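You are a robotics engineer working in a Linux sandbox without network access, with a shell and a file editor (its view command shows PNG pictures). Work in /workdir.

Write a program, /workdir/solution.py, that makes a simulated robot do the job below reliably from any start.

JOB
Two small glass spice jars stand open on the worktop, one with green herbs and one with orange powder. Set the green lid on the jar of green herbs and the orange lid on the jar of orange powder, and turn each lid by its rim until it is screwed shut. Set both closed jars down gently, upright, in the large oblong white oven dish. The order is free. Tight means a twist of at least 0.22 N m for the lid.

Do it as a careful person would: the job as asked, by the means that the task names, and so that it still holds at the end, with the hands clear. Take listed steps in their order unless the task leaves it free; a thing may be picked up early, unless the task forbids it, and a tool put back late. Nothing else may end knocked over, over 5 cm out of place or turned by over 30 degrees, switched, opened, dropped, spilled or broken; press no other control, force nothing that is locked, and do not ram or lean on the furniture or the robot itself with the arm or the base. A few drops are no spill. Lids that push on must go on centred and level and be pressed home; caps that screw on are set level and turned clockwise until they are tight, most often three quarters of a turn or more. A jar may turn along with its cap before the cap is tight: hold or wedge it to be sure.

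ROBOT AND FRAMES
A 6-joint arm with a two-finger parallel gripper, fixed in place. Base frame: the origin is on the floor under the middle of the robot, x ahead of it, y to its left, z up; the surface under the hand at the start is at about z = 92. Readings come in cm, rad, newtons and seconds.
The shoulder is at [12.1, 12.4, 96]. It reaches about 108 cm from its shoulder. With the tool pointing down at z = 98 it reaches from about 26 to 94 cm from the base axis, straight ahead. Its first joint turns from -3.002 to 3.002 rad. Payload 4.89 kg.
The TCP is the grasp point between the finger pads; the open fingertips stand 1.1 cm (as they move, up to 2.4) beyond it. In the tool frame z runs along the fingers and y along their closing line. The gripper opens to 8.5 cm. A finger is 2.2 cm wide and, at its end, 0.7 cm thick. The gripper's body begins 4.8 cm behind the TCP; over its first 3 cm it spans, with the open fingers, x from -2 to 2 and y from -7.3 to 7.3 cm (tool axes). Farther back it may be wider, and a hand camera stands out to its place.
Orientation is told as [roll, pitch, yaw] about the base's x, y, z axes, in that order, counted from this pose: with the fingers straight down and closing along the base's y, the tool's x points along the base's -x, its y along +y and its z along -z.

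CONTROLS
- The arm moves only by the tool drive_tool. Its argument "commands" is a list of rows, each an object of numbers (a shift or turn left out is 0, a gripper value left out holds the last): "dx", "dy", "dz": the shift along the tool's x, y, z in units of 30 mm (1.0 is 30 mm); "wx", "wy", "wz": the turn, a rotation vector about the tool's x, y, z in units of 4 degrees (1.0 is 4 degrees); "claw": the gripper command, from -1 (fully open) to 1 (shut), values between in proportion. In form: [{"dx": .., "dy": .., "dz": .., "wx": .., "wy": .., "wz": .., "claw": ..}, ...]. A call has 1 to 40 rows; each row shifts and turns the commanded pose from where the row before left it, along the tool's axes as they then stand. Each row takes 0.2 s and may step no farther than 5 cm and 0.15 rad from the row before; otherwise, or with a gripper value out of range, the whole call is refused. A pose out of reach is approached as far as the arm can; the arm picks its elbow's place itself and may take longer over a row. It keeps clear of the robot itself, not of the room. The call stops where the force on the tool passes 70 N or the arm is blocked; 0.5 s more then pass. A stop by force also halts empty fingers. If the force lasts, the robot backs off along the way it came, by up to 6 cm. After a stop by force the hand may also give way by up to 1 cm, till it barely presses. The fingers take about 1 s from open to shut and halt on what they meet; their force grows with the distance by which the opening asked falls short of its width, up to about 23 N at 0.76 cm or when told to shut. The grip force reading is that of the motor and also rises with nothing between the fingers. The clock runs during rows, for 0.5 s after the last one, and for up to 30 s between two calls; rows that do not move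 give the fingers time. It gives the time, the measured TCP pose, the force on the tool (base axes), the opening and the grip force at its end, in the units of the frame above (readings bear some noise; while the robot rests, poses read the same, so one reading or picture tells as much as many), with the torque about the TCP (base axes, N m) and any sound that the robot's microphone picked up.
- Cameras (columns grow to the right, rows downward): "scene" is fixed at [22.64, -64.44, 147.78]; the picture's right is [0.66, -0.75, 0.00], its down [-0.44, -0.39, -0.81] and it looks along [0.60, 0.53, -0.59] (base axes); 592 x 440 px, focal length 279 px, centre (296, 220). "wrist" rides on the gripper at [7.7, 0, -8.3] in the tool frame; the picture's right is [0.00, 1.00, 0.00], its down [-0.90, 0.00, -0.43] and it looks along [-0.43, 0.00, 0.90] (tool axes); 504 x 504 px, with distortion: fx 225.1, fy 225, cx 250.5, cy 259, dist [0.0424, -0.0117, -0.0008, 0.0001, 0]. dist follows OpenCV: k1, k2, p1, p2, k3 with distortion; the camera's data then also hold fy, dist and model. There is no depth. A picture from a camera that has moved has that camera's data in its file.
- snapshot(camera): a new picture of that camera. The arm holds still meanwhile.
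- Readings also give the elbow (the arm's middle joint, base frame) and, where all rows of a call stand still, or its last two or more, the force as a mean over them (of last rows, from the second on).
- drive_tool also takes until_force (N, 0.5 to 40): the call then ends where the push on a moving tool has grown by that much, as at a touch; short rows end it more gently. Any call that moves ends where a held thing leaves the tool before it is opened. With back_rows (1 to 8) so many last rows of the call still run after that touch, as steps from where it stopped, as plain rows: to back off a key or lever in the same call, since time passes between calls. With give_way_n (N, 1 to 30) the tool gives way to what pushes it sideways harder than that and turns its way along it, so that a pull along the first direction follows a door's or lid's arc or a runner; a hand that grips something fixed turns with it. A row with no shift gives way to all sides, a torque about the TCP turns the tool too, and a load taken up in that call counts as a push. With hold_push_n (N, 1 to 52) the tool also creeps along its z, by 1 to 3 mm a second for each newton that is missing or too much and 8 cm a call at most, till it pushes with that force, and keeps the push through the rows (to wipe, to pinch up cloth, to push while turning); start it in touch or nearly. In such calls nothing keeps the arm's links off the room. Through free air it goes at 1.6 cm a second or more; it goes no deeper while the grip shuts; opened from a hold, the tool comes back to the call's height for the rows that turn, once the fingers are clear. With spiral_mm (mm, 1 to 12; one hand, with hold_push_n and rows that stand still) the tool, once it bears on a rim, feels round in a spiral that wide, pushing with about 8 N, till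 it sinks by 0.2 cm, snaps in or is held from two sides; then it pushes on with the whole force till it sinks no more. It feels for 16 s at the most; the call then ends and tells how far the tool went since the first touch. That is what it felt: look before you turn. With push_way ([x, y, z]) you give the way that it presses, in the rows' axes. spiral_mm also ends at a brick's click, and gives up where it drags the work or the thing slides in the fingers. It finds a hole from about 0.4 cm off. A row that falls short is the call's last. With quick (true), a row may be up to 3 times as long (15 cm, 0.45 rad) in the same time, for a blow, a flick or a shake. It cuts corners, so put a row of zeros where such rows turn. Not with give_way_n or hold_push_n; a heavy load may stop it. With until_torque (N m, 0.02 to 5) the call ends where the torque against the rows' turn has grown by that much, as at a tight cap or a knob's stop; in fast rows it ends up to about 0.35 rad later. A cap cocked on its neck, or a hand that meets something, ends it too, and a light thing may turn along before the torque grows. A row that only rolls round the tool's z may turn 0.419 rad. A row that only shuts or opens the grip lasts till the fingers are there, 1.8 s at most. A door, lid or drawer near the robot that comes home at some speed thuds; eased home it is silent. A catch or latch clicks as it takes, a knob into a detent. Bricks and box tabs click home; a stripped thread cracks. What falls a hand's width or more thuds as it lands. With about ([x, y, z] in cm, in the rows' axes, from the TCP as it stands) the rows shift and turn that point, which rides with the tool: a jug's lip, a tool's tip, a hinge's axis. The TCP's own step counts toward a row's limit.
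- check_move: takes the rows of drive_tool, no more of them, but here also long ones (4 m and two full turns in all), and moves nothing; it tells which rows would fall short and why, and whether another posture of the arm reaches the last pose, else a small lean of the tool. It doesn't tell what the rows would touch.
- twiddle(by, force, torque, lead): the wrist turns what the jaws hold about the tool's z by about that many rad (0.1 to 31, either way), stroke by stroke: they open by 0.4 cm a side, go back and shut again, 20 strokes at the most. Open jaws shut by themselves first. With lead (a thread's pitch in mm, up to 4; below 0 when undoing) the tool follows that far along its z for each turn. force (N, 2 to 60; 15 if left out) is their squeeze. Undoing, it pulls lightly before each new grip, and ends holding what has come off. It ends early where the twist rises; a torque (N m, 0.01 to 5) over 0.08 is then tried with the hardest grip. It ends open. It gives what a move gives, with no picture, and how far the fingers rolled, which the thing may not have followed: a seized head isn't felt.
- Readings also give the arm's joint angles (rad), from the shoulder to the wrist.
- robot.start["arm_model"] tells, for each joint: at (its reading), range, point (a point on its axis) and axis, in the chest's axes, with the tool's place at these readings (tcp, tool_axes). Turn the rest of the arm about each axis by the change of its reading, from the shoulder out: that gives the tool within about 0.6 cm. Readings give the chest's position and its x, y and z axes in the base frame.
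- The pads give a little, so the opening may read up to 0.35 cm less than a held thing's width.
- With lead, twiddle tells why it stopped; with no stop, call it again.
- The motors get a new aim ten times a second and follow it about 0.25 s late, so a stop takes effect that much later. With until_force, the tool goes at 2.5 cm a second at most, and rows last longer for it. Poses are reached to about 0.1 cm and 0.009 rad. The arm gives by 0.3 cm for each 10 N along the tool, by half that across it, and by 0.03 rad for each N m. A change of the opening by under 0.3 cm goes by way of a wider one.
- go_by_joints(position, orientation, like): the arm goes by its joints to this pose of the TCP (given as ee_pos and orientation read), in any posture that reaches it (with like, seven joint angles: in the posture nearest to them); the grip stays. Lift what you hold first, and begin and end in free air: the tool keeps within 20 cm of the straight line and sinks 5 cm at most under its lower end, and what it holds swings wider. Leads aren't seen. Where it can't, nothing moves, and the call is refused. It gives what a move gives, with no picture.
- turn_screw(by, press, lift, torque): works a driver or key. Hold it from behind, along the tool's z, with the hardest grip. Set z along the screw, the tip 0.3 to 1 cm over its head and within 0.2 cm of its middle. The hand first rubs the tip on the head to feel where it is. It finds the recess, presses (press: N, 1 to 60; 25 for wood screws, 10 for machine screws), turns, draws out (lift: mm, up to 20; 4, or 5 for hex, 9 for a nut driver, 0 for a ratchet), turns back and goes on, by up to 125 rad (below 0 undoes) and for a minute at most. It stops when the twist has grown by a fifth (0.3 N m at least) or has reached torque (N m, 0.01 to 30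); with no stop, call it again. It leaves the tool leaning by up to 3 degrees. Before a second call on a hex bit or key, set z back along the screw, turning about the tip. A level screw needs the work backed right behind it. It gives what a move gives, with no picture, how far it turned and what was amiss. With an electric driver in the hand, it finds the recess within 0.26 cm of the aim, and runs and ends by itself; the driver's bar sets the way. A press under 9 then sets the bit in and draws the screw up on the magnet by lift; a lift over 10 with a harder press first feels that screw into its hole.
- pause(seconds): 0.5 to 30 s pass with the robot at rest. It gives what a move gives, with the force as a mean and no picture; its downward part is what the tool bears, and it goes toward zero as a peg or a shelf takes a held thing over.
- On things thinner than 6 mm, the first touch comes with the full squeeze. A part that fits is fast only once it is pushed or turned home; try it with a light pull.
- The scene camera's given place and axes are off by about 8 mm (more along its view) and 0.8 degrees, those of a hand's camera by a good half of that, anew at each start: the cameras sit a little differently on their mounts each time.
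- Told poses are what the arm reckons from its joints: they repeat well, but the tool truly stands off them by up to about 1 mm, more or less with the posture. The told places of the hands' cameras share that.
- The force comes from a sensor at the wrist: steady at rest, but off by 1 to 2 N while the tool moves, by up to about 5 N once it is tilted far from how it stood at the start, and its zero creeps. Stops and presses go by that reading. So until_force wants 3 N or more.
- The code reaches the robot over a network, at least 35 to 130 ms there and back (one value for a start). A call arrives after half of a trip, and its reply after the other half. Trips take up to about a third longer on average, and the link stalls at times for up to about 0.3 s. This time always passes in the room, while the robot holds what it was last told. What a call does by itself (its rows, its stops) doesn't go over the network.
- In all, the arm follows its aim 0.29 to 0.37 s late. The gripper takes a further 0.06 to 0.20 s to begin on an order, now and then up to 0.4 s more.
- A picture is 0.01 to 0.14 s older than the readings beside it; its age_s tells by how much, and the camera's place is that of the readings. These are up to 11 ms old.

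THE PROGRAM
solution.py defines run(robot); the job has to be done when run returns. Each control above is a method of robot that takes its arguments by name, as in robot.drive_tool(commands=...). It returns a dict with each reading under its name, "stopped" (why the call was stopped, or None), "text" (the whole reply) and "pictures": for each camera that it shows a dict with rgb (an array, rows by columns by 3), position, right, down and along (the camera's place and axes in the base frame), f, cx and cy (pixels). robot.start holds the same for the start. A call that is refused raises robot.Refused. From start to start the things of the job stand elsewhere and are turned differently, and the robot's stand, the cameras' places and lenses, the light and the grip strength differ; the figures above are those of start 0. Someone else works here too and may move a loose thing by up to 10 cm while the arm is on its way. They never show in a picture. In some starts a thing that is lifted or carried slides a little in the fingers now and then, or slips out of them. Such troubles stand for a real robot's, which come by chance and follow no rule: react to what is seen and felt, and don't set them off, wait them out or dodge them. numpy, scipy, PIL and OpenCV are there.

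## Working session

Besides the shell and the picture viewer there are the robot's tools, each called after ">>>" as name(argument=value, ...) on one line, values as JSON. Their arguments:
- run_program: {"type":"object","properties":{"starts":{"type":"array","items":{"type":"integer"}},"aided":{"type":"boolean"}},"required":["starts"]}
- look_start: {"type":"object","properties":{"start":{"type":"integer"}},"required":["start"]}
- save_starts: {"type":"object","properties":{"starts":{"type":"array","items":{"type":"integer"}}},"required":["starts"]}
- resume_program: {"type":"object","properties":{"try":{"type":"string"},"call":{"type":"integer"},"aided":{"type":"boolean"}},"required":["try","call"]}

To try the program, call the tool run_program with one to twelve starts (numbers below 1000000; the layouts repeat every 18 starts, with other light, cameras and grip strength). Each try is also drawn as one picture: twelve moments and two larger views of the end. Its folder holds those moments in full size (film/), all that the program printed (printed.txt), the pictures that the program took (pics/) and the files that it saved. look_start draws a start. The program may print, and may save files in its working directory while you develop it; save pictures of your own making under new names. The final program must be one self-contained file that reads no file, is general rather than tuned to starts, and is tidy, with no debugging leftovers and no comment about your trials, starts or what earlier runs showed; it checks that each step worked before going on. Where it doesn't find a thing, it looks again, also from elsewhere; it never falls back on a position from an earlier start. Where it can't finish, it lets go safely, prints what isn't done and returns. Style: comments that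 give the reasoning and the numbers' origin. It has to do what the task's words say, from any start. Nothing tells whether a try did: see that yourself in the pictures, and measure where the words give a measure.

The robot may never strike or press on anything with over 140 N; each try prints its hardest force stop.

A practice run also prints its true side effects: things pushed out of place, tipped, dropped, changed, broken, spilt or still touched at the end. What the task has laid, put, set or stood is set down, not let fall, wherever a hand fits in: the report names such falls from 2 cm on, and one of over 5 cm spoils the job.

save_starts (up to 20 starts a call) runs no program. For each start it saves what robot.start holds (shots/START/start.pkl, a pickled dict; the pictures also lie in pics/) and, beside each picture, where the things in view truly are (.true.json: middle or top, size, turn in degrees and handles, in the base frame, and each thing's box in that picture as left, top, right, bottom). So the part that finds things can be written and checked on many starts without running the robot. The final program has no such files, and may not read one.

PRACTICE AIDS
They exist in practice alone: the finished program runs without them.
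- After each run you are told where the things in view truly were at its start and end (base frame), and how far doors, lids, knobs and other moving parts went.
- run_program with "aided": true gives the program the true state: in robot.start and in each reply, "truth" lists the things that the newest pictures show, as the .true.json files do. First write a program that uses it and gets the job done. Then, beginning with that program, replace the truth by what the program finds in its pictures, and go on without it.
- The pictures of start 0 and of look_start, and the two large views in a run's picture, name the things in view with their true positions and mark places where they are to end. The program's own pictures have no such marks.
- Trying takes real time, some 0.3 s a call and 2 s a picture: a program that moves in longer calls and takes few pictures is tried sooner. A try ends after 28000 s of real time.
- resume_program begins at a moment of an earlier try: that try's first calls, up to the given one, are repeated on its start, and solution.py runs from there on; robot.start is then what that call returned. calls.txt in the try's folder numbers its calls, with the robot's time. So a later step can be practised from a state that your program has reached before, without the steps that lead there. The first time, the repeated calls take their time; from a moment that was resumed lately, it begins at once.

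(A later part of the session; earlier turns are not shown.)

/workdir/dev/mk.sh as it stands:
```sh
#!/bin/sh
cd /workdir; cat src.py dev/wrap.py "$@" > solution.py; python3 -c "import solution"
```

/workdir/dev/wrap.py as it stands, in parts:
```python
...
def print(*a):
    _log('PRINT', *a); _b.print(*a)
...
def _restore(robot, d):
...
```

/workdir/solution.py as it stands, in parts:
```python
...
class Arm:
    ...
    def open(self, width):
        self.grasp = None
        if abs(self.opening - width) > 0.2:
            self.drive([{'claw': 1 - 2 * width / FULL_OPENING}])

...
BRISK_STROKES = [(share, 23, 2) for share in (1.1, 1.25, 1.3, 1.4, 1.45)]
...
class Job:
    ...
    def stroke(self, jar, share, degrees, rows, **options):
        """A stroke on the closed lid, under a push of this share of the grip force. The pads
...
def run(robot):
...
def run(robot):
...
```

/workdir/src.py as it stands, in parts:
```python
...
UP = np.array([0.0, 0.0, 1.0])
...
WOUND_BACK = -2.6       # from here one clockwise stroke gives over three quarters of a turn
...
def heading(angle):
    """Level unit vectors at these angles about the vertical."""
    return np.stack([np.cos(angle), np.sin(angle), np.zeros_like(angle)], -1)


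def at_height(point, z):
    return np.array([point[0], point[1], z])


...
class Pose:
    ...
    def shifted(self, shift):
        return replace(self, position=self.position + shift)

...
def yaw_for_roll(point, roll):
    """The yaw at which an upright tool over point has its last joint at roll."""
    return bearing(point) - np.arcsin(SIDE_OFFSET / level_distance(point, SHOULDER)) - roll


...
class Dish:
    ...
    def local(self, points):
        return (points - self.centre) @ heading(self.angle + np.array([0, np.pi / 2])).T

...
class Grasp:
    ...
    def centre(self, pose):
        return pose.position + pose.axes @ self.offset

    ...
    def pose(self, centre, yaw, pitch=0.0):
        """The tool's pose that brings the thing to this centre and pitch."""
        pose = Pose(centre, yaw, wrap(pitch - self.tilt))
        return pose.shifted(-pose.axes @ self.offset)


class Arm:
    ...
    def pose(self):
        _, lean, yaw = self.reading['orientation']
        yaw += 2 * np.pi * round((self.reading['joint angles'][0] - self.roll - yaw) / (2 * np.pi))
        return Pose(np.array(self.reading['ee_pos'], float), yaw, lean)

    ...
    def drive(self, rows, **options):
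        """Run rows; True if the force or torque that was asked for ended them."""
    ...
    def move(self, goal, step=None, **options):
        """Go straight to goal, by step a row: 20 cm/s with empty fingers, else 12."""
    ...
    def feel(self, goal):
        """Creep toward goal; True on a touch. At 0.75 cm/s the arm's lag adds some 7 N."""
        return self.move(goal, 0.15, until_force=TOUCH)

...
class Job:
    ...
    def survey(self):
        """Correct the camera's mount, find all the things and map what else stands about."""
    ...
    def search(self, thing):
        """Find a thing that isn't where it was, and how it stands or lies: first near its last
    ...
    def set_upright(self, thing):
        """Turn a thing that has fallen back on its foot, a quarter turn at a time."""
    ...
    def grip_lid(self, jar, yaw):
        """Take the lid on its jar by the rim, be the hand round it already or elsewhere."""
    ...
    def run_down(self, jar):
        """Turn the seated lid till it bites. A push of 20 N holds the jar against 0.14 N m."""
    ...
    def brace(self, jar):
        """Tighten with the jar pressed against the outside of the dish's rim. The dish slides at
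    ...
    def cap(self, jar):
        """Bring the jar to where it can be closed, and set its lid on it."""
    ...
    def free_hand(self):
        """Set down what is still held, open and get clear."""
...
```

```bash
cd /workdir && cat dev/x2.py dev/x3.py dev/x4.py dev/x5.py dev/x6.py dev/x7.py dev/x8.py dev/x9.py dev/x10.py | cut -c1-260; sed -n 425,470p runs/051_start54/log.txt | cut -c1-200
```

```text
def _rel(a):
    t = {x['name'][0]: x for x in a.reading['truth'] if x['name'] in ('lid', 'spice jar') and np.hypot(*(np.array(x['centre'][:2]) - a.pose.position[:2])) < 4}
    return (int((381 - (t['l']['yaw'] - t['s']['yaw'])) % 360), t['s']['tilt']) if len(t) == 2 else None
_D = Dish(np.array([64.3, -43.6, 0]), np.radians(147))
def _stroke(a, P, deg, rows, creep, tag=''):
    axes, turn = a.pose.axes, Rotation.from_rotvec([0, 0, np.radians(deg)]); c = []
    for _ in range(rows):
        dx, dy, _z = axes.T @ creep / 3; c.append({'dx': float(dx), 'dy': float(dy), 'wz': deg / 4}); axes = axes @ turn.as_matrix()
    a.drive(c, hold_push_n=P); r = a.reading
    _b.print(tag, _rel(a), 'F', np.array(r['ft_force']), 'Mz', r['moment'][2], 'z', r['ee_pos'][2], 'op', r['opening'])
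def _base(robot):
    a = Arm(robot); p = np.array([75.12, -2.38, 103.2]); a.move(Pose(p + 4 * UP, a.pose.yaw)); a.move(Pose(p, a.pose.yaw), 1); a.grip(1.95)
    a.move(a.pose.at(111)); d = unit(_D.world([1, 1], 0) - _D.centre); y = np.arctan2(d[1], d[0]) + np.pi / 2 + np.pi * np.arange(-3, 3) + 0.3
    spot = _D.world([10, 6], 111); y = min(y, key=lambda y: abs(y - yaw_for_roll(spot, -0.5)))
    a.move(Pose(spot, y)); a.move(Pose(at_height(spot, 104.1), y), 1); a.feel(a.pose.shifted(3 * d)); _b.print(_D.local(a.pose.position), _rel(a))
    a.feel(a.pose.shifted(-1 * UP)); _b.print(_rel(a)); return a, d
def _run(robot):
    a, d = _base(robot)
    a.drive([{}] * 4, hold_push_n=26)
    for k in range(6): _stroke(a, 26, 4, 3, 0.05 * d)

def _base(robot, off=0.4, z=103.5):
    a = Arm(robot); p = np.array([75.12, -2.38, z]); a.move(Pose(p + 4 * UP, a.pose.yaw)); a.move(Pose(p, a.pose.yaw), 1); a.grip(1.95)
    a.move(a.pose.shifted(UP)); d = unit(_D.world([0, 1], 0) - _D.centre); y = np.arctan2(d[1], d[0]) + np.pi / 2 + np.pi * np.arange(-3, 3) + off
    spot = _D.world([0, -14.5], z + 1); y = min(y, key=lambda y: abs(y - yaw_for_roll(spot, -0.5)))
    a.move(Pose(spot, y)); a.move(Pose(at_height(spot, z + .3), y), 1); a.feel(a.pose.shifted(3 * d))
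    a.feel(a.pose.shifted(-1 * UP)); _b.print(_rel(a)); return a, d
def _run(robot):
    a, d = _base(robot)
    a.drive([{}] * 4, hold_push_n=27)
    for k in range(4): _stroke(a, 27, 4, 4, 0.1 * d)

def _run(robot):
    a, d = _base(robot, 2.0, 103.2)
    a.drive([{}] * 4, hold_push_n=26)
    for k in range(5): _stroke(a, 26, 8, 6, 0.02 * d)

def _fine(a):
    a.drive([{}] * 4, hold_push_n=2); a.move(a.pose.shifted(1.0 * UP)); v = []
    s = -1 if a.roll > 0 else 1
    for k in range(12):
        a.drive([{'wz': s * 1.31}]); v.append(_rel(a)[0])
    _b.print('FINE', np.mean(v).round(2), 'Mz0', a.reading['moment'][2])
def _base(robot, z=103.2, touch=True):
    a = Arm(robot); p = np.array([75.12, -2.38, z]); y0 = yaw_for_roll(p, -2.6)
    a.move(Pose(p + 4 * UP, a.pose.yaw)); a.move(Pose(p + 4 * UP, y0)); a.move(Pose(p, y0), 1); a.grip(1.95)
    d = unit(_D.world([0, 1], 0) - _D.centre)
    if not touch: return a, d
    a.move(a.pose.shifted(UP))
    spot = _D.world([0, -14.5], z + 1); y = yaw_for_roll(spot, -2.7)
    a.move(Pose(spot, y)); a.move(Pose(at_height(spot, z + .3), y), 1); a.feel(a.pose.shifted(3 * d))
    a.feel(a.pose.shifted(-1 * UP)); _b.print(_rel(a)); return a, d
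def _run(robot):
    a, d = _base(robot, touch=TOUCHD)
    a.drive([{}] * 4, hold_push_n=P_)
    for k in range(N_): _stroke(a, P_, DEG_, ROWS_, CREEP_ * d)
    _fine(a)

def _regrip(a, z, back=True):
    a.drive([{}] * 4, hold_push_n=2); a.open(5.5)
    p = [t for t in a.reading['truth'] if t['name']=='lid' and np.hypot(*(np.array(t['centre'][:2]) - a.pose.position[:2])) < 3][0]['centre']
    p = at_height(np.array(p), z); a.move(Pose(p, yaw_for_roll(p, -2.0))); a.grip(1.95)
def _run(robot):
    a, d = _base(robot, touch=False)
    for P, deg, rows in PLAN:
        a.drive([{}] * 4, hold_push_n=P); _b.print('pushed', P, a.reading['ft_force'][2], a.reading['ee_pos'][2], end=' ')
        _stroke(a, P, deg, rows, 0 * d, f'{deg}x{rows}')
        _regrip(a, 103.2)
    _fine(a)

def _run(robot):
    a, d = _base(robot, touch=False)
    for P, deg, ut in PLAN:
        _regrip(a, 103.2)
        a.drive([{}] * 4, hold_push_n=28)
        a.drive([{'wz': -2.5}] * 4, hold_push_n=28); u = _rel(a)
        a.drive([{}] * 4, hold_push_n=P)
        t = a.reading['time']; j = a.roll
        a.drive([{'wz': deg / 4}] * int(115 / deg), hold_push_n=P, **({'until_torque': ut} if ut else {}))
        _b.print(P, deg, ut, 'from', u[0], 'to', _rel(a), 'Mz', a.reading['moment'][2], 'dt', round(a.reading['time'] - t, 1), 'turn', round(np.degrees(a.roll - j)), 'z', a.reading['ee_pos'][2])

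def _run(robot):
    a = Arm(robot); p = a.pose
    a.move(Pose(at_height(p.position, 103.4), p.yaw + 0.2)); a.grip(1.95)
    a.drive([{}] * 4, hold_push_n=P1); j = a.roll
    a.drive([{'wz': 3.5}] * N1, hold_push_n=P1, until_torque=0.1); _b.print(_rel(a), a.reading['stopped'], np.degrees(a.roll - j), a.reading['ft_force'], a.reading['ee_pos'])
    a.drive([{}] * 4, hold_push_n=P_)
    _stroke(a, P_, DEG_, ROWS_, 0 * UP); _b.print(a.roll)
    _fine(a)

def _rel(a):
    t = {x['name'][0]: x for x in a.reading['truth'] if x['name'] in ('lid', 'spice jar') and np.hypot(*(np.array(x['centre'][:2]) - a.pose.position[:2])) < 4}
    return (int((REF - (t['l']['yaw'] - t['s']['yaw'])) % 360), t['s']['tilt']) if len(t) == 2 else None
def _run(robot):
    a = Arm(robot); a.drive([{}]); _b.print(_rel(a))
    for P, deg, rows in PLAN:
        _regrip(a, 103.2)
        a.drive([{}] * 4, hold_push_n=P); _b.print('pushed', P, a.reading['ft_force'][2], a.reading['ee_pos'][2], end=' ')
        _stroke(a, P, deg, rows, 0 * UP, f'{deg}x{rows}')
    _fine(a)

def _run(robot):
    a = Arm(robot); a.drive([{}]); _b.print(_rel(a))
    for P, deg, rows in PLAN:
        _regrip(a, 103.2)
        a.drive([{}] * 4, hold_push_n=P)
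        _stroke(a, P, deg, rows, 0 * UP, f'{P} {deg}x{rows}')
    _regrip(a, 103.2); a.drive([{}] * 4, hold_push_n=48); out = []
    for k in range(14):
        a.drive([{'wz': 0.45}], hold_push_n=48); out.append(f"{_rel(a)[0]}:{a.reading['moment'][2]}")
    _b.print(*out)
  > grip_lid <jar of orange powder [75.5  -2.43 97.2 ] ax[0. 0. 1.]> 1.57
   #316 4 hold_pu=2.00 t 486.4 75.47 -2.46 102.39 o 0.002 -0.002 0.52 F 1.4 0.6 3.2 M 0.01 -0.23 0.03 op 3.88 19.7 j6 -0.75  s 75.5 -2.4 97.0 -144.0 0 l 75.5 -2.5 101.5 82.0 0
   #317 1 t 487.7 75.41 -2.41 102.26 o 0.003 -0.002 0.52 F -0.3 0.5 0.3 M -0.08 -0.05 0.0 op 5.58 0.1 j6 -0.749  s 75.4 -2.4 97.0 -144.0 0 l 75.4 -2.4 101.5 82.0 0
   #318 9 t 490.3 75.47 -2.48 103.17 o 0.003 0.0 1.574 F -0.6 0.1 -0.1 M -0.04 -0.08 -0.01 op 5.58 0.0 j6 -1.803  s 75.4 -2.4 97.0 -144.0 0 l 75.4 -2.4 101.5 82.0 0
   #319 1 t 491.7 75.47 -2.49 103.18 o 0.003 0.0 1.574 F -0.4 0.6 -0.1 M -0.09 -0.04 -0.01 op 3.88 19.9 j6 -1.803  s 75.5 -2.4 97.0 -144.0 0 l 75.5 -2.4 101.5 82.0 0
  #320 4 hold_pu=26.86 t 493.3 75.49 -2.5 103.14 o -0.005 0.004 1.574 F -3.3 1.0 26.6 M -0.01 0.11 -0.02 op 3.88 19.9 j6 -1.803  s 75.5 -2.4 97.0 -144.0 0 l 75.5 -2.5 101.5 82.0 0
  #321 10 hold_pu=26.86 until_t=0.26 t 497.6 75.57 -2.49 102.27 o -0.007 -0.005 0.538 F 0.7 0.1 25.9 M 0.04 -0.01 0.18 op 3.84 20.0 j6 -0.766  s 75.6 -2.5 97.0 167.0 0 l 75.6 -2.5 101.5 33.0 0
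 PRINT [o 254 False G20]
 STATE 321
 #322 4 hold_pu=2.00 t 499.2 75.61 -2.49 102.29 o -0.002 0.002 0.531 F 0.6 0.0 2.6 M -0.03 -0.11 0.01 op 3.84 19.8 j6 -0.759  s 75.6 -2.5 97.0 167.0 0 l 75.6 -2.5 101.5 33.0 0
 #323 1 t 500.7 75.48 -2.47 102.18 o -0.002 0.002 0.531 F -0.5 -0.2 0.0 M 0.03 -0.08 0.0 op 5.58 0.1 j6 -0.759  s 75.6 -2.5 97.0 167.0 0 l 75.6 -2.5 101.5 33.0 0
 #324 1 t 501.9 75.48 -2.47 102.18 o -0.002 0.002 0.531 F -0.2 0.0 0.3 M 0.0 -0.02 0.0 op 6.77 0.0 j6 -0.759  s 75.6 -2.5 97.0 167.0 0 l 75.6 -2.5 101.5 33.0 0
 #325 2 t 503.1 75.47 -2.45 107.23 o -0.002 0.002 0.531 F -0.3 0.1 -0.2 M -0.03 -0.04 -0.01 op 6.77 0.0 j6 -0.759  s 75.6 -2.5 97.0 167.0 0 l 75.6 -2.5 101.5 33.0 0
 > set_upright <jar of orange powder [75.57 -2.49 97.2 ] ax[0. 0. 1.]>
 > brace <jar of orange powder [75.57 -2.49 97.2 ] ax[0. 0. 1.]>
  > carry_to_dish <jar of orange powder [75.57 -2.49 97.2 ] ax[0. 0. 1.]> <function Job.brace.<locals>.<lambda> at 0x7f9fbf83fa60>
   > pick <jar of orange powder [75.57 -2.49 97.2 ] ax[0. 0. 1.]>
    = plan_grasp <jar of orange powder [75.57 -2.49 97.2 ] ax[0. 0. 1.]> -> P([75.57 -2.49 99.1 ] y0.57 l0.00)
    > find <jar of orange powder [75.57 -2.49 97.2 ] ax[0. 0. 1.]> 0.57
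     #326 3 t 504.8 82.39 1.84 107.17 o 0.004 0.005 0.564 F -0.9 -0.2 0.3 M 0.02 -0.14 0.01 op 6.77 0.1 j6 -0.716 
     #327 snap 21
      = fit_lid [V21] orange lid [ 75.42  -2.45 101.5 ] [0. 0. 1.] a2 -> [[ 75.42  -2.42 101.5 ],[0. 0. 1.],0.23]
     = pinpoint V21 <jar of orange powder [75.57 -2.49 97.2 ] ax[0. 0. 1.]> -> [[ 75.42  -2.42 101.5 ],True]
    = plan_grasp <jar of orange powder [75.42 -2.42 97.2 ] ax[0. 0. 1.]> -> P([75.42 -2.42 99.1 ] y0.57 l0.00)
    #328 3 t 506.6 75.5 -2.47 107.17 o -0.003 -0.008 0.572 F -0.8 0.5 0.4 M -0.07 -0.1 -0.01 op 6.77 0.1 j6 -0.803  s 75.6 -2.5 97.0 167.0 0 l 75.6 -2.5 101.5 33.0 0
    #329 3 until_f=6.00 t 508.0 75.42 -2.4 105.85 o 0.005 0.002 0.573 F -0.3 0.0 0.4 M -0.01 -0.04 0.01 op 6.77 0.0 j6 -0.803  s 75.6 -2.5 97.0 167.0 0 l 75.6 -2.5 101.5 33.0 0
    #330 snap 22
     = fit_lid [V22] orange lid [ 74.25  -3.11 101.5 ] [0. 0. 1.] a2 -> [[ 75.14  -2.64 101.5 ],[0. 0. 1.],1.13]
    = pinpoint V22 <jar of orange powder [75.42 -2.42 97.2 ] ax[0. 0. 1.]> -> [[ 75.14  -2.64 101.5 ],True]
    #331 14 until_f=6.00 t 511.9 75.43 -2.44 99.12 o -0.003 0.001 0.581 F -0.7 0.3 0.5 M -0.05 -0.1 0.01 op 6.77 0.0 j6 -0.81  s 75.6 -2.5 97.0 167.0 0 l 75.6 -2.5 101.5 33.0 0
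     #332 4 t 513.5 75.43 -2.44 99.14 o -0.003 0.001 0.581 F -0.7 0.1 0.3 M -0.01 -0.09 0.01 op 6.77 0.0 j6 -0.81  s 75.6 -2.5 97.0 167.0 0 l 75.6 -2.5 101.5 33.0 0
    = weigh  -> -0.47
    #333 1 t 515.8 75.44 -2.44 99.15 o -0.003 0.001 0.581 F -0.8 0.2 0.1 M -0.03 -0.11 0.0 op 4.15 19.7 j6 -0.81  s 75.5 -2.4 97.0 167.0 0 l 75.5 -2.4 101.5 33.0 0
    #334 3 t 517.2 75.43 -2.42 101.7 o -0.004 0.001 0.573 F -0.4 0.1 -2.1 M -0.01 -0.06 -0.01 op 4.15 19.7 j6 -0.801  s 75.5 -2.4 99.5 167.0 0 l 75.5 -2.4 104.0 33.0 0
    #335 3 t 518.6 75.46 -2.44 101.09 o 0.007 0.002 0.572 F -0.8 0.5 -1.2 M -0.09 -0.11 0.02 op 4.15 19.7 j6 -0.803  s 75.5 -2.4 98.9 167.0 0 l 75.5 -2.4 103.4 33.0 0
     #336 4 t 520.1 75.45 -2.44 101.1 o 0.005 0.002 0.573 F -0.6 0.2 -1.6 M -0.03 -0.08 0.02 op 4.15 19.3 j6 -0.803  s 75.5 -2.4 98.9 167.0 0 l 75.5 -2.4 103.4 33.0 0
    = weigh  -> 1.19
   < pick 1.66
   = plan_put [[ 72.18 -31.29  92.  ],[ 70.51 -30.2   92.  ],[ 73.85 -32.39  92.  ]] -> P([ 72.18 -31.29  99.15] y0.78 l0.00)
   #337 3 t 522.1 75.42 -2.45 107.58 o -0.002 0.002 0.572 F -0.4 0.5 -1.7 M -0.07 -0.05 -0.01 op 4.15 19.6 j6 -0.801  s 75.5 -2.4 105.4 167.0 0 l 75.5 -2.4 109.9 33.0 0
   #338 12 t 525.3 72.1 -31.26 107.61 o 0.004 -0.003 0.774 F 0.1 0.5 -0.9 M -0.08 0.02 -0.01 op 4.15 19.4 j6 -1.4  s 72.2 -31.2 105.5 178.0 0 l 72.2 -31.2 109.9 44.0 0
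   #339 snap 23
   = fit_lid [V] orange lid [ 72.1  -31.26 109.96] [-0. -0.  1.] a2 -> [[ 72.07 -31.24 109.76],[-0. -0.  1.],2.76]
   = fit_lid [V] orange lid [ 72.1  -31.26 109.96] [-0. -0.  1.] a3 -> [[ 72.12 -31.11 109.6 ],[-0. -0.  1.],2.53]
     rim [ 0.99 25.88]
   > put [[ 72.18 -31.29  92.  ],[ 70.51 -30.2   92.  ],[ 73.85 -32.39  92.  ]]
```

View /workdir/start0/pics/000_scene.png

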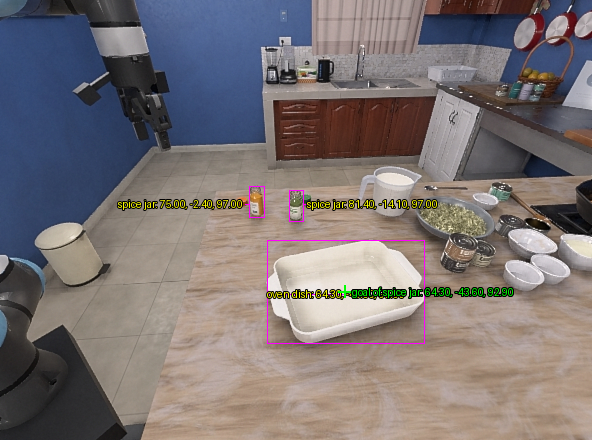

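```bash
cd /workdir && for d in runs/051*; do echo $d $(grep -h "PRINT \[" $d/log.txt | sed 's/ *PRINT //' | tr '\n' ' '); done; cat > dev/h_fine.py <<'EOF'

def _rel(a):
    t = {x['name'][0]: x for x in a.reading['truth'] if x['name'] in ('lid', 'spice jar') and np.hypot(*(np.array(x['centre'][:2]) - a.pose.position[:2])) < 3}
    return t['l']['yaw'] - t['s']['yaw']
def _fine(a, down=True):
    """relative yaw to 0.1 degree and the moment's zero; the lid has to be gripped"""
    g, a.grasp = a.grasp, None
    a.drive([{}] * 4, hold_push_n=2); p = a.pose; a.move(p.shifted(0.7 * UP), 0.3); v = []; m = []
    s = -1 if a.roll > 0 else 1
    for k in range(12):
        a.drive([{'wz': s * 1.31}]); v.append(_rel(a)); m.append(a.reading['moment'][2])
    v = np.array(v); v = v[0] + (v - v[0] + 180) % 360 - 180
    a.move(p.shifted(0.7 * UP), 0.3); a.feel(p.shifted(-0.5 * UP)); a.grasp = g
    return v.mean(), np.mean(m)
EOF
cat > dev/h_cal.py <<'EOF'

def _run(robot):
    job = Job(robot); job.survey(); a = job.arm
    for jar, mode in zip(job.jars, ('slow', 'brisk')):
        job.free_hand(); job.cap(jar); job.grip_lid(jar, yaw_for_roll(jar.centre, WOUND_BACK))
        ref, z = _fine(a); job.run_down(jar); x, z = _fine(a); print('run down', round((ref - x) % 360, 1), 'zero', round(z, 3))
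        for P in (22, 26, 30, 34, 38, 42):
            job.grip_lid(jar, yaw_for_roll(jar.centre, -2.0)); m = []; f = []
            a.drive([{}] * 4, hold_push_n=P)
            for k in range(6 if mode == 'slow' else 3):
                a.drive([{'wz': 1.5 if mode == 'slow' else 5.75}] * 2, hold_push_n=P); m.append(a.reading['moment'][2]); f.append(a.reading['ft_force'][2])
            jar.centre = at_height(a.pose.position, jar.centre[2])
            x, z = _fine(a); print(mode, P, 'F', round(np.mean(f), 1), 'M', np.round(m, 2), round(np.mean(m[1:]), 3), 'zero', round(z, 3), 'angle', round((ref - x) % 360, 1))
    job.free_hand()
EOF
sh dev/mk.sh dev/h_fine.py dev/h_cal.py
```

```text
runs/051_start54 [o 254 False G20] [o 255 True G19] [g 257 False G20] [g 258 True G20]
runs/051_start55 [o 256 True G26] [o 260 True G26] [g 257 True G26] [g 261 True G26]
runs/051_start56 [o 262 True G32] [g 261 True G32]
runs/051_start57 [o 255 True G27] [g 259 True G27] [g 262 True G27]
runs/051_start58 [o 261 True G39] [g 262 True G37]
runs/051_start59 [o 257 True G28] [g 260 True G28]
runs/051_start60 [o 262 True G32] [g 262 True G33]
runs/051_start61 [o 263 True G38] [g 264 True G37]
runs/051_start62 [o 258 True G24] [o 258 True G25] [g 258 False G25] [g 260 True G25]
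```

>>> run_program(starts=[58,61], aided=true)

```text
start 58: the program ran to its end; ended at 682 s after 479 calls; force stops 0; side effects: none; picture: runs/053_start58/film.png
truly, at the start (base frame, cm): spice jar middle [70.4, -18.4, 97.0], turned -140.0 degrees; spice jar middle [68.2, -5.2, 97.0], turned -79.0 degrees; oven dish middle [55.4, -29.9, 95.0], turned -33.0 degrees
truly, at the end (base frame, cm): spice jar middle [70.6, -19.5, 97.0], turned 91.0 degrees; spice jar middle [68.6, -5.3, 97.0], turned 166.0 degrees; oven dish middle [55.4, -29.9, 95.0], turned -33.0 degrees; lid middle [70.6, -19.5, 101.5], turned 5.0 degrees; lid middle [68.6, -5.3, 101.5], turned -146.0 degrees; measuring jug middle [94.9, -29.7, 98.3], turned -51.0 degrees; sweet pepper tuna can ring pull middle [81.0, -56.8, 100.4], turned to -0.0 degrees (shut 0.0, open 95.0); sweet pepper tuna can lid middle [81.8, -57.1, 100.2], turned -51.0 degrees; ring-pull sweet pepper tuna can middle [81.8, -57.1, 98.4], turned -51.0 degrees; ring-pull hot pepper tuna can middle [81.8, -57.2, 94.1], turned -47.0 degrees; grey bowl middle [97.8, -51.1, 94.8], turned -45.0 degrees
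truly, parts that move: sweet pepper tuna can ring pull turns from 0 (shut) to 95 (open) degrees: -0 at the start, -0 to -0 on the way, -0 at the end; unsalted corn tuna can ring pull turns from 0 (shut) to 95 (open) degrees: -0 at the start, -0 to -0 on the way, -0 at the end
run down 247.0 zero -0.01
slow 22 F 21.4 M [0.07 0.08 0.1  0.1  0.12 0.12] 0.104 zero -0.017 angle 248.8
slow 26 F 26.3 M [0.08 0.1  0.14 0.12 0.18 0.18] 0.144 zero -0.004 angle 253.1
slow 30 F 29.9 M [0.14 0.12 0.12 0.19 0.2  0.19] 0.164 zero -0.01 angle 255.2
slow 34 F 34.0 M [0.15 0.1  0.13 0.17 0.2  0.19] 0.158 zero -0.001 angle 255.5
slow 38 F 37.8 M [0.23 0.22 0.25 0.22 0.23 0.25] 0.234 zero -0.005 angle 257.7
slow 42 F 41.3 M [0.25 0.26 0.26 0.3  0.28 0.27] 0.274 zero -0.01 angle 259.3
run down 247.9 zero -0.016
brisk 22 F 23.1 M [0.16 0.15 0.18] 0.165 zero -0.007 angle 251.8
brisk 26 F 25.4 M [0.22 0.21 0.2 ] 0.205 zero -0.004 angle 253.4
brisk 30 F 30.2 M [0.18 0.19 0.24] 0.215 zero -0.01 angle 255.2
brisk 34 F 33.4 M [0.24 0.27 0.26] 0.265 zero -0.001 angle 257.1
brisk 38 F 37.4 M [0.29 0.29 0.26] 0.275 zero -0.006 angle 259.3
brisk 42 F 41.7 M [0.31 0.32 0.31] 0.315 zero -0.009 angle 261.0

start 61: the program ran to its end; ended at 736 s after 481 calls; force stops 0; side effects: none; picture: runs/053_start61/film.png
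truly, at the start (base frame, cm): spice jar middle [86.8, -22.0, 97.0], turned 44.0 degrees; spice jar middle [77.6, -4.8, 97.0], turned 47.0 degrees; oven dish middle [55.9, -43.1, 95.0], turned -160.0 degrees; lid middle [68.6, 6.4, 92.9], turned -45.0 degrees
truly, at the end (base frame, cm): spice jar middle [86.6, -22.5, 97.0], turned -57.0 degrees; oven dish middle [55.9, -43.1, 95.0], turned -160.0 degrees; lid middle [86.6, -22.5, 101.5], turned -105.0 degrees; measuring jug middle [98.4, -33.2, 98.3], turned -51.0 degrees; grey bowl middle [101.3, -54.6, 94.8], turned -45.0 degrees; unsalted corn tuna can ring pull middle [90.9, -64.5, 96.1], turned to -0.0 degrees (shut 0.0, open 95.0); unsalted corn tuna can lid middle [91.8, -64.8, 95.9], turned -49.0 degrees; ring-pull unsalted corn tuna can middle [91.8, -64.8, 94.1], turned -49.0 degrees
truly, parts that move: sweet pepper tuna can ring pull turns from 0 (shut) to 95 (open) degrees: -0 at the start, -0 to -0 on the way, -0 at the end; unsalted corn tuna can ring pull turns from 0 (shut) to 95 (open) degrees: -0 at the start, -0 to -0 on the way, -0 at the end
run down 247.2 zero -0.001
slow 22 F 21.6 M [0.14 0.14 0.11 0.15 0.14 0.13] 0.134 zero -0.002 angle 251.2
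slow 26 F 26.7 M [0.11 0.14 0.18 0.17 0.19 0.19] 0.174 zero 0.003 angle 252.8
slow 30 F 30.5 M [0.16 0.15 0.16 0.17 0.2  0.2 ] 0.176 zero -0.002 angle 254.4
slow 34 F 33.9 M [0.23 0.21 0.23 0.22 0.21 0.24] 0.222 zero -0.001 angle 256.6
slow 38 F 38.2 M [0.15 0.17 0.2  0.25 0.27 0.29] 0.236 zero 0.001 angle 258.5
slow 42 F 42.2 M [0.21 0.3  0.28 0.31 0.31 0.29] 0.298 zero -0.008 angle 260.6
run down 247.4 zero 0.001
brisk 22 F 21.9 M [0.18 0.2  0.17] 0.185 zero -0.003 angle 257.7
brisk 26 F 25.4 M [0.19 0.19 0.21] 0.2 zero 0.002 angle 257.6
brisk 30 F 30.1 M [0.25 0.24 0.22] 0.23 zero 0.008 angle 257.5
brisk 34 F 34.0 M [0.21 0.29 0.3 ] 0.295 zero 0.013 angle 257.8
brisk 38 F 37.9 M [0.3  0.32 0.3 ] 0.31 zero 0.01 angle 259.3
brisk 42 F 41.1 M [0.32 0.32 0.31] 0.315 zero 0.005 angle 260.4
```

```bash
cd /workdir && grep -n "PRINT run down" runs/053_start61/log.txt; awk '/PRINT run down/{n++} n==2' runs/053_start61/log.txt | head -12 | cut -c1-220; echo; awk '/PRINT run down/{n++} n==2' runs/053_start58/log.txt | head -12 | cut -c1-220; grep -n "#28[6-9]\|#29[0-3] " runs/051_start54/log.txt | cut -c1-200
```

```text
118: PRINT run down 247.2 zero -0.001
404: PRINT run down 247.4 zero 0.001
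 PRINT run down 247.4 zero 0.001
 > grip_lid <jar of green herbs [ 86.75 -22.07  97.2 ] ax[0. 0. 1.]> 1.57
  #336 4 hold_pu=2.00 t 518.1 86.75 -22.04 103.23 o 0.0 0.004 -2.267 F -0.1 -0.9 0.2 M 0.08 -0.04 0.01 op 3.88 37.8 j6 1.84  s 86.7 -22.0 97.0 37.0 0 l 86.7 -22.1 101.5 2.0 0
  #337 1 t 519.5 86.75 -22.04 103.11 o 0.0 0.004 -2.267 F 0.1 -0.4 0.0 M 0.02 0.02 0.01 op 5.55 0.1 j6 1.84  s 86.7 -22.0 97.0 37.0 0 l 86.7 -22.0 101.5 2.0 0
  #338 33 t 527.0 86.71 -22.03 103.16 o 0.002 -0.002 1.574 F 0.0 -0.4 0.0 M 0.05 0.0 0.02 op 5.55 0.1 j6 -2.002  s 86.7 -22.0 97.0 37.0 0 l 86.7 -22.0 101.5 2.0 0
  #339 1 t 528.4 86.71 -22.03 103.19 o 0.002 -0.002 1.574 F 0.2 -0.2 -0.3 M 0.01 0.01 0.0 op 3.91 38.0 j6 -2.002  s 86.7 -22.0 97.0 37.0 0 l 86.7 -22.0 101.5 2.0 0
 #340 4 hold_pu=22.00 t 530.0 86.66 -22.0 103.18 o -0.007 0.0 1.574 F 0.6 -0.6 22.0 M 0.15 0.13 0.0 op 3.91 38.4 j6 -2.002  s 86.7 -22.0 97.0 37.0 0 l 86.7 -22.0 101.5 2.0 1
 #341 2 hold_pu=22.00 t 531.2 86.59 -21.96 103.15 o 0.001 -0.002 0.78 F -3.4 1.0 21.3 M 0.19 0.26 0.18 op 3.91 38.0 j6 -1.208  s 86.6 -21.9 97.0 -2.0 0 l 86.6 -21.9 101.5 -43.0 0
 #342 2 hold_pu=22.00 t 532.5 86.58 -21.95 103.15 o 0.0 -0.005 -0.024 F -3.2 0.9 23.6 M 0.06 0.24 0.2 op 3.91 37.9 j6 -0.403  s 86.6 -22.0 97.0 -46.0 0 l 86.6 -22.0 101.5 -89.0 0
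 #343 2 hold_pu=22.00 t 533.8 86.65 -22.05 103.17 o 0.003 -0.007 -0.822 F -1.3 -0.9 20.8 M -0.04 -0.03 0.17 op 3.91 37.5 j6 0.394  s 86.7 -22.1 97.0 -90.0 0 l 86.7 -22.1 101.5 -135.0 0
 #344 4 hold_pu=2.00 t 535.4 86.65 -22.02 103.17 o 0.002 -0.007 -0.836 F 0.1 -1.7 2.8 M -0.01 -0.07 0.0 op 3.91 37.8 j6 0.41  s 86.7 -22.1 97.0 -91.0 0 l 86.7 -22.0 101.5 -136.0 0
 #345 3 t 536.8 86.68 -22.03 103.75 o 0.002 -0.005 -0.836 F 0.0 -0.4 -1.9 M 0.04 0.0 -0.01 op 3.91 37.2 j6 0.408  s 86.7 -22.0 97.6 -91.0 0 l 86.7 -22.0 102.0 -136.0 0

 PRINT run down 247.9 zero -0.016
 > grip_lid <jar of green herbs [ 70.51 -18.67  97.2 ] ax[0. 0. 1.]> 1.52
  #334 4 hold_pu=2.00 t 476.9 70.51 -18.68 103.18 o 0.0 0.0 -2.821 F -0.4 -0.3 0.0 M 0.04 -0.05 0.01 op 3.93 38.8 j6 2.337  s 70.4 -18.7 97.0 -175.0 0 l 70.4 -18.7 101.5 111.0 0
  #335 1 t 478.2 70.5 -18.68 103.09 o 0.0 0.0 -2.821 F -0.3 -0.6 -0.2 M 0.1 -0.05 0.02 op 5.48 0.1 j6 2.337  s 70.4 -18.8 97.0 -175.0 0 l 70.4 -18.8 101.5 111.0 0
  #336 37 t 486.4 70.48 -18.69 103.1 o 0.0 0.002 1.52 F -0.1 -0.9 -0.4 M 0.14 -0.01 0.01 op 5.48 0.1 j6 -2.002  s 70.4 -18.8 97.0 -175.0 0 l 70.4 -18.8 101.5 111.0 0
  #337 1 t 487.9 70.48 -18.69 103.11 o 0.0 0.002 1.52 F -0.2 -1.0 -0.2 M 0.12 0.01 -0.01 op 3.84 39.3 j6 -2.002  s 70.4 -18.8 97.0 -175.0 1 l 70.5 -18.8 101.5 111.0 1
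 #338 4 hold_pu=22.00 t 489.4 70.45 -18.67 103.08 o -0.005 0.003 1.52 F -3.0 1.1 21.3 M 0.14 0.19 -0.03 op 3.84 38.9 j6 -2.004  s 70.4 -18.8 97.0 -175.0 0 l 70.4 -18.8 101.5 111.0 0
 #339 2 hold_pu=22.00 t 490.6 70.57 -18.79 103.07 o -0.012 0.002 0.724 F -0.6 -2.5 22.5 M -0.08 0.17 0.16 op 3.84 38.9 j6 -1.206  s 70.5 -18.9 97.0 142.0 0 l 70.5 -18.9 101.5 66.0 0
 #340 2 hold_pu=22.00 t 491.7 70.48 -18.81 103.06 o -0.012 0.0 -0.081 F -2.2 -3.0 23.4 M 0.05 0.26 0.15 op 3.84 38.8 j6 -0.4  s 70.4 -18.9 97.0 97.0 0 l 70.5 -18.9 101.5 20.0 0
 #341 2 hold_pu=22.00 t 492.9 70.43 -18.84 103.06 o -0.007 -0.009 -0.882 F -1.7 -1.7 23.3 M -0.01 0.39 0.18 op 3.84 38.8 j6 0.401  s 70.4 -18.9 97.0 51.0 0 l 70.4 -18.9 101.5 -26.0 0
 #342 4 hold_pu=2.00 t 494.4 70.51 -18.73 103.1 o -0.005 -0.005 -0.89 F 0.3 -1.7 2.5 M -0.04 0.12 0.0 op 3.84 39.3 j6 0.408  s 70.5 -18.8 97.0 50.0 0 l 70.5 -18.8 101.5 -27.0 0
 #343 3 t 495.7 70.47 -18.65 103.57 o 0.002 0.0 -0.89 F 0.7 -0.6 -2.1 M 0.08 0.1 -0.01 op 3.84 38.5 j6 0.407  s 70.5 -18.6 97.5 50.0 1 l 70.5 -18.7 101.9 -27.0 1
389:    #286 4 t 418.2 75.28 -2.43 103.96 o 0.005 0.002 2.376 F 0.0 -0.1 -0.7 M 0.01 0.01 0.03 op 3.88 19.6 j6 -2.602  s 75.1 -2.4 97.7 -167.0 0 l 75.2 -2.3 102.4 -47.0 0
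391:  #287 20 until_f=4.00 t 420.4 75.35 -2.41 103.28 o -0.003 0.004 2.375 F -0.5 0.2 1.0 M -0.04 -0.07 0.02 op 3.88 19.6 j6 -2.604 STOP8: force on tool c s 75.2 -2.3 97.0 -167.0 0 l 75.2 -2.3 101.8 -
392:  #288 16 until_f=4.00 t 421.8 75.35 -2.41 103.28 o -0.003 0.004 2.375 F -0.8 0.5 1.0 M -0.07 -0.12 0.02 op 3.88 19.8 j6 -2.604 STOP4: force on tool c s 75.2 -2.3 97.0 -167.0 0 l 75.2 -2.3 101.8 -
393:  #289 1 t 423.1 75.35 -2.41 103.28 o -0.003 0.004 2.375 F -0.6 0.3 0.1 M -0.05 -0.08 0.03 op 5.47 0.0 j6 -2.604  s 75.3 -2.3 97.0 -167.0 0 l 75.3 -2.3 101.7 -47.0 0
396:   #290 1 t 424.1 75.26 -2.47 103.48 o 0.005 0.002 2.375 F -0.6 -0.3 0.4 M 0.03 -0.08 0.01 op 5.47 0.0 j6 -2.604  s 75.3 -2.3 97.0 -167.0 0 l 75.3 -2.3 101.7 -47.0 0
397:   #291 1 t 426.4 75.28 -2.47 103.48 o 0.003 -0.005 2.375 F -0.5 0.4 0.0 M -0.03 -0.07 0.02 op 3.88 19.4 j6 -2.604  s 75.2 -2.4 97.0 -167.0 1 l 75.2 -2.4 101.8 -47.0 1
398:  #292 4 hold_pu=20.00 t 428.0 75.33 -2.44 103.45 o 0.002 0.0 2.376 F -1.0 1.8 19.4 M -0.1 0.1 0.01 op 3.88 19.7 j6 -2.604  s 75.3 -2.3 97.0 -167.0 0 l 75.2 -2.4 101.7 -47.0 0
399:  #293 22 hold_pu=20.00 until_t=0.11 t 434.0 75.37 -2.43 103.16 o 0.004 -0.003 -2.127 F -0.5 0.5 0.5 M 0.03 -0.02 0.0 op 3.88 19.7 j6 1.901 STOP20: torque grew by s 75.3 -2.5 97.0 -176.0 0 l 75.3 
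```

```bash
cd /workdir && cat > dev/exp.py <<'EOF'
"""python3 dev/exp.py job.pkl file-with-def-exp(job) -> solution.py running only that experiment"""
import sys, base64, zlib, subprocess
blob = base64.b64encode(zlib.compress(open(sys.argv[1], 'rb').read())).decode()
open('dev/h_res.py', 'w').write(f'''
def _run(robot):
    import base64, zlib
    job = _restore(robot, _pk.loads(zlib.decompress(base64.b64decode("{blob}"))))
    Job.tighten = _tg
    exp(job, job.arm, *job.jars)
''')
subprocess.run(['sh', 'dev/mk.sh', 'dev/h_fine.py', 'dev/h_res.py'] + sys.argv[2:])
EOF
cat > dev/e1.py <<'EOF'

def exp(job, a, O, G):
    ref, _ = _fine(a); print('ref', ref)
    def fine(tag):
        x, _ = _fine(a); O.centre = at_height(a.pose.position, O.centre[2]); print(tag, round((ref - x) % 360, 1), end=' | ') if 0 else print(tag, round((ref - x) % 360, 1))
    O.turned = 0; O.centre = at_height(a.pose.position, O.centre[2])
    job.run_down(O)
    for k in range(4):
        for s in BRISK_STROKES: job.stroke(O, *s)
        job.grip_lid(O, yaw_for_roll(O.centre, -1.8)); fine('unbraced')
    job.free_hand()
EOF
python3 dev/exp.py runs/051_start54/job_321.pkl dev/e1.py
```

```text
(no output)
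```

>>> resume_program(try="051_start54", call=288, aided=true)

```text
start 54: the program ran to its end; ended at 671 s after 160 calls; force stops 0; side effects: none; picture: runs/054_start54/film.png
truly, at the start (base frame, cm): spice jar middle [81.4, -14.0, 97.0], turned -74.0 degrees; spice jar middle [75.0, -2.4, 97.0], turned -159.0 degrees; oven dish middle [64.4, -43.5, 95.0], turned 147.0 degrees; lid middle [75.7, 6.4, 92.9], turned -45.0 degrees
truly, at the end (base frame, cm): spice jar middle [81.4, -14.0, 97.0], turned -74.0 degrees; spice jar middle [75.5, -2.5, 97.0], turned 9.0 degrees; oven dish middle [64.4, -43.5, 95.0], turned 147.0 degrees; lid middle [75.5, -2.5, 101.5], turned -125.0 degrees; lid middle [91.9, -9.9, 92.9], turned -45.0 degrees; measuring jug middle [105.5, -33.2, 98.3], turned -51.0 degrees
ref 120.0
unbraced 252.2
unbraced 252.3
unbraced 252.8
unbraced 254.0
```

```bash
cd /workdir && grep -n "PRINT" runs/054_start54/log.txt && awk '/PRINT unbraced/{print prev; exit} {prev=$0}' runs/054_start54/log.txt | cut -c1-200; cat > dev/e2.py <<'EOF'

def exp(job, a, O, G):
    ref = 120.0
    def fine(tag):
        x, _ = _fine(a); O.centre = at_height(a.pose.position, O.centre[2]); print(tag, round((ref - x) % 360, 1))
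    O.centre = at_height(a.pose.position, O.centre[2])
    for k in range(3):
        job.free_hand()
        job.brace(O)
        job.grip_lid(O, yaw_for_roll(O.centre, -1.8))
        inward = -np.sign(job.dish.local(O.centre)[1]) * heading(job.dish.angle + np.pi / 2)
        a.move(a.pose.shifted(0.3 * UP - 1.0 * inward))
        fine('braced')
    job.free_hand()
EOF
python3 dev/exp.py runs/051_start54/job_321.pkl dev/e2.py
```

```text
17: PRINT ref 120.0
67: PRINT unbraced 252.2
104: PRINT unbraced 252.3
136: PRINT unbraced 252.8
173: PRINT unbraced 254.0
 #60 8 until_f=4.00 t 518.1 75.59 -2.64 103.06 o 0.002 0.0 1.573 F -0.3 0.6 0.5 M -0.09 -0.01 0.02 op 3.88 19.9 j6 -1.803 STOP7: force on tool c s 75.5 -2.5 97.0 -39.0 0 l 75.6 -2.5 101.5 -171.0 0
```

```bash
cd /workdir && head -3 runs/054_start54/calls.txt | cut -c1-150; sed -n '345,351p' runs/054_start54/calls.txt | cut -c1-150; wc -l runs/054_start54/calls.txt
```

```text
1 1.2 s drive_tool
2 4.1 s drive_tool
3 4.2 s snapshot
345 512.4 s drive_tool
346 513.4 s drive_tool
347 516.2 s drive_tool
348 518.1 s drive_tool
349 519.7 s drive_tool
350 521.0 s drive_tool
351 522.5 s drive_tool
448 runs/054_start54/calls.txt
```

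>>> resume_program(try="054_start54", call=348, aided=true)

```text
start 54: the program crashed; ended at 535 s after 11 calls; force stops 0; side effects: spice jar is still touched; spice jar/cap is still touched; picture: runs/055_start54/film.png
truly, at the start (base frame, cm): spice jar middle [81.4, -14.0, 97.0], turned -74.0 degrees; spice jar middle [75.0, -2.4, 97.0], turned -159.0 degrees; oven dish middle [64.4, -43.5, 95.0], turned 147.0 degrees; lid middle [75.7, 6.4, 92.9], turned -45.0 degrees
truly, at the end (base frame, cm): spice jar middle [81.4, -14.0, 97.0], turned -74.0 degrees; spice jar middle [75.3, -2.5, 97.0], turned -45.0 degrees; oven dish middle [64.4, -43.5, 95.0], turned 147.0 degrees; lid middle [75.4, -2.5, 101.5], turned -177.0 degrees; lid middle [91.9, -9.9, 92.9], turned -45.0 degrees; measuring jug middle [105.5, -33.2, 98.3], turned -51.0 degrees
Traceback (most recent call last):
  File "solution.py", line 1443, in run
    try: _run(_Robot(robot))
         ~~~~^^^^^^^^^^^^^^^
  File "solution.py", line 1497, in _run
    exp(job, job.arm, *job.jars)
    ~~~^^^^^^^^^^^^^^^^^^^^^^^^^
  File "solution.py", line 1506, in exp
    job.brace(O)
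    ~~~~~~~~~^^^
  File "solution.py", line 1408, in g
    try: r = f(*a, **k)
             ~^^^^^^^^^
  File "solution.py", line 1226, in brace
    self.carry_to_dish(jar, lambda: self.brace_spots(jar))
    ~~~~~~~~~~~~~~~~~~^^^^^^^^^^^^^^^^^^^^^^^^^^^^^^^^^^^^
  File "solution.py", line 1408, in g
    try: r = f(*a, **k)
             ~^^^^^^^^^
  File "solution.py", line 1272, in carry_to_dish
    self.pick(jar)
    ~~~~~~~~~^^^^^
  File "solution.py", line 1408, in g
    try: r = f(*a, **k)
             ~^^^^^^^^^
  File "solution.py", line 1024, in pick
    weight = self.arm.heft(pose.shifted(MARGIN * UP)) - empty
             ~~~~~~~~~~~~~^^^^^^^^^^^^^^^^^^^^^^^^^^^
  File "solution.py", line 651, in heft
    self.move(pose.shifted(0.6 * UP), 1.0)
    ~~~~~~~~~^^^^^^^^^^^^^^^^^^^^^^^^^^^^^
  File "solution.py", line 628, in move
    stopped = self.drive(rows, **options)
  File "solution.py", line 605, in drive
    self.mistrust()
    ~~~~~~~~~~~~~^^
  File "solution.py", line 614, in mistrust
    raise Setback(f'the {self.grasp.thing.name} has slid in the fingers')
<run_path>.Setback: the jar of orange powder has slid in the fingers
```

```bash
cd /workdir && cat > dev/e2.py <<'EOF'

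def exp(job, a, O, G):
    ref = 120.0
    def fine(tag):
        x, _ = _fine(a); O.centre = at_height(a.pose.position, O.centre[2]); print(tag, round((ref - x) % 360, 1))
    O.centre = at_height(a.pose.position, O.centre[2])
    for k in range(4):
        try:
            job.free_hand(); job.set_upright(O)
            job.brace(O)
        except Setback as s:
            print(s); continue
        job.grip_lid(O, yaw_for_roll(O.centre, -1.8))
        inward = -np.sign(job.dish.local(O.centre)[1]) * heading(job.dish.angle + np.pi / 2)
        a.move(a.pose.shifted(0.3 * UP - 1.0 * inward))
        fine('braced')
    job.free_hand()
EOF
python3 dev/exp.py runs/051_start54/job_321.pkl dev/e2.py
```

```text
(no output)
```

>>> resume_program(try="054_start54", call=348, aided=true)

```text
start 54: the program ran to its end; ended at 902 s after 237 calls; force stops 0; side effects: none; picture: runs/056_start54/film.png
truly, at the start (base frame, cm): spice jar middle [81.4, -14.0, 97.0], turned -74.0 degrees; spice jar middle [75.0, -2.4, 97.0], turned -159.0 degrees; oven dish middle [64.4, -43.5, 95.0], turned 147.0 degrees; lid middle [75.7, 6.4, 92.9], turned -45.0 degrees
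truly, at the end (base frame, cm): spice jar middle [81.4, -14.0, 97.0], turned -74.0 degrees; spice jar middle [71.2, -32.9, 97.0], turned -111.0 degrees; oven dish middle [63.2, -44.5, 95.0], turned 149.0 degrees; lid middle [71.2, -32.9, 101.5], turned 112.0 degrees; lid middle [91.9, -9.9, 92.9], turned -45.0 degrees; sweet pepper tuna can lid middle [92.4, -60.6, 100.2], turned -51.0 degrees; measuring jug middle [105.5, -33.2, 98.3], turned -51.0 degrees; ring-pull sweet pepper tuna can middle [92.4, -60.6, 98.4], turned -51.0 degrees; ring-pull hot pepper tuna can middle [92.5, -60.7, 94.1], turned -47.0 degrees; unsalted corn tuna can lid middle [98.8, -64.8, 95.9], turned -49.0 degrees; ring-pull unsalted corn tuna can middle [98.8, -64.8, 94.1], turned -49.0 degrees; grey bowl middle [108.4, -54.6, 94.8], turned -45.0 degrees
braced 256.2
braced 257.6
the jar of orange powder has slid in the fingers
braced 258.0
```

```bash
cd /workdir && cat > dev/strokes.py <<'EOF'
import re,sys
ref=float(sys.argv[2]) if len(sys.argv)>2 else 120
on=False
for l in open(sys.argv[1]):
    if 'PRINT' in l or '> brace' in l or '> grip_lid' in l: print(l.strip()[:40])
    m=re.search(r'#(\d+) (\d+) hold_pu=(\S+) (until_t=\S+ )?t \S+ (\S+) (\S+) (\S+) o .* F (\S+) (\S+) (\S+) M (\S+) (\S+) (\S+) op .* s (\S+) (\S+) \S+ (\S+) (\d+) l \S+ \S+ \S+ (\S+)',l)
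    if m and float(m[3])>10 and m[2]!='4':
        print(f"  #{m[1]} n{m[2]} P{m[3]} z{m[7]} F {m[8]} {m[9]} {m[10]} Mz {m[13]} jar {m[14]} {m[15]} ang {(ref-float(m[18])+float(m[16]))%360:.0f}", 'STOP' if 'STOP' in l else '')
EOF
python3 dev/strokes.py runs/056_start54/log.txt | grep -v grip_lid
```

```text
> brace <jar of orange powder [75.6  -2.
  #35 n2 P26.00 z103.12 F 2.8 2.5 23.4 Mz 0.22 jar 71.5 -32.7 ang 253 
  #37 n2 P28.00 z102.96 F 1.1 2.7 23.9 Mz 0.22 jar 71.3 -32.8 ang 255 
  #39 n8 P26.60 z102.8 F 4.7 2.4 23.4 Mz 0.23 jar 71.3 -32.9 ang 256 
  #45 n2 P29.14 z102.59 F 0.7 1.7 23.3 Mz 0.2 jar 71.3 -32.9 ang 256 
  #51 n10 P26.46 z102.95 F -0.5 0.4 1.2 Mz -0.01 jar 71.3 -32.9 ang 256 STOP
PRINT braced 256.2
> brace <jar of orange powder [ 71.75 -3
  #107 n2 P26.26 z103.03 F 2.8 2.7 22.2 Mz 0.19 jar 71.2 -33.0 ang 256 
  #109 n2 P27.44 z102.89 F 2.0 3.4 23.2 Mz 0.27 jar 71.1 -33.1 ang 257 
  #111 n8 P26.33 z102.74 F 1.8 2.5 24.3 Mz 0.23 jar 71.0 -33.2 ang 256 
  #117 n2 P28.85 z102.36 F -0.3 2.9 23.0 Mz 0.18 jar 71.0 -33.3 ang 258 
  #123 n10 P26.06 z102.91 F 1.9 3.7 24.6 Mz 0.25 jar 71.2 -33.4 ang 258 
  #125 n10 P26.19 z102.81 F -1.0 1.6 1.7 Mz -0.01 jar 71.2 -33.5 ang 258 STOP
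PRINT braced 257.6
> brace <jar of orange powder [ 71.45 -3
PRINT the jar of orange powder has slid 
> brace <jar of orange powder [ 72.08 -2
  #198 n2 P25.61 z103.04 F 2.3 1.1 22.8 Mz 0.16 jar 70.7 -33.5 ang 258 
  #200 n2 P27.58 z102.81 F 2.0 2.6 24.2 Mz 0.25 jar 70.5 -33.5 ang 258 
  #202 n8 P26.33 z102.7 F 2.7 1.3 23.6 Mz 0.22 jar 70.5 -33.5 ang 258 
  #208 n2 P28.42 z102.47 F 0.7 2.2 20.3 Mz 0.2 jar 70.6 -33.6 ang 258 
  #214 n10 P27.14 z102.94 F -1.3 0.5 1.6 Mz 0.01 jar 70.7 -33.7 ang 258 STOP
PRINT braced 258.0
```

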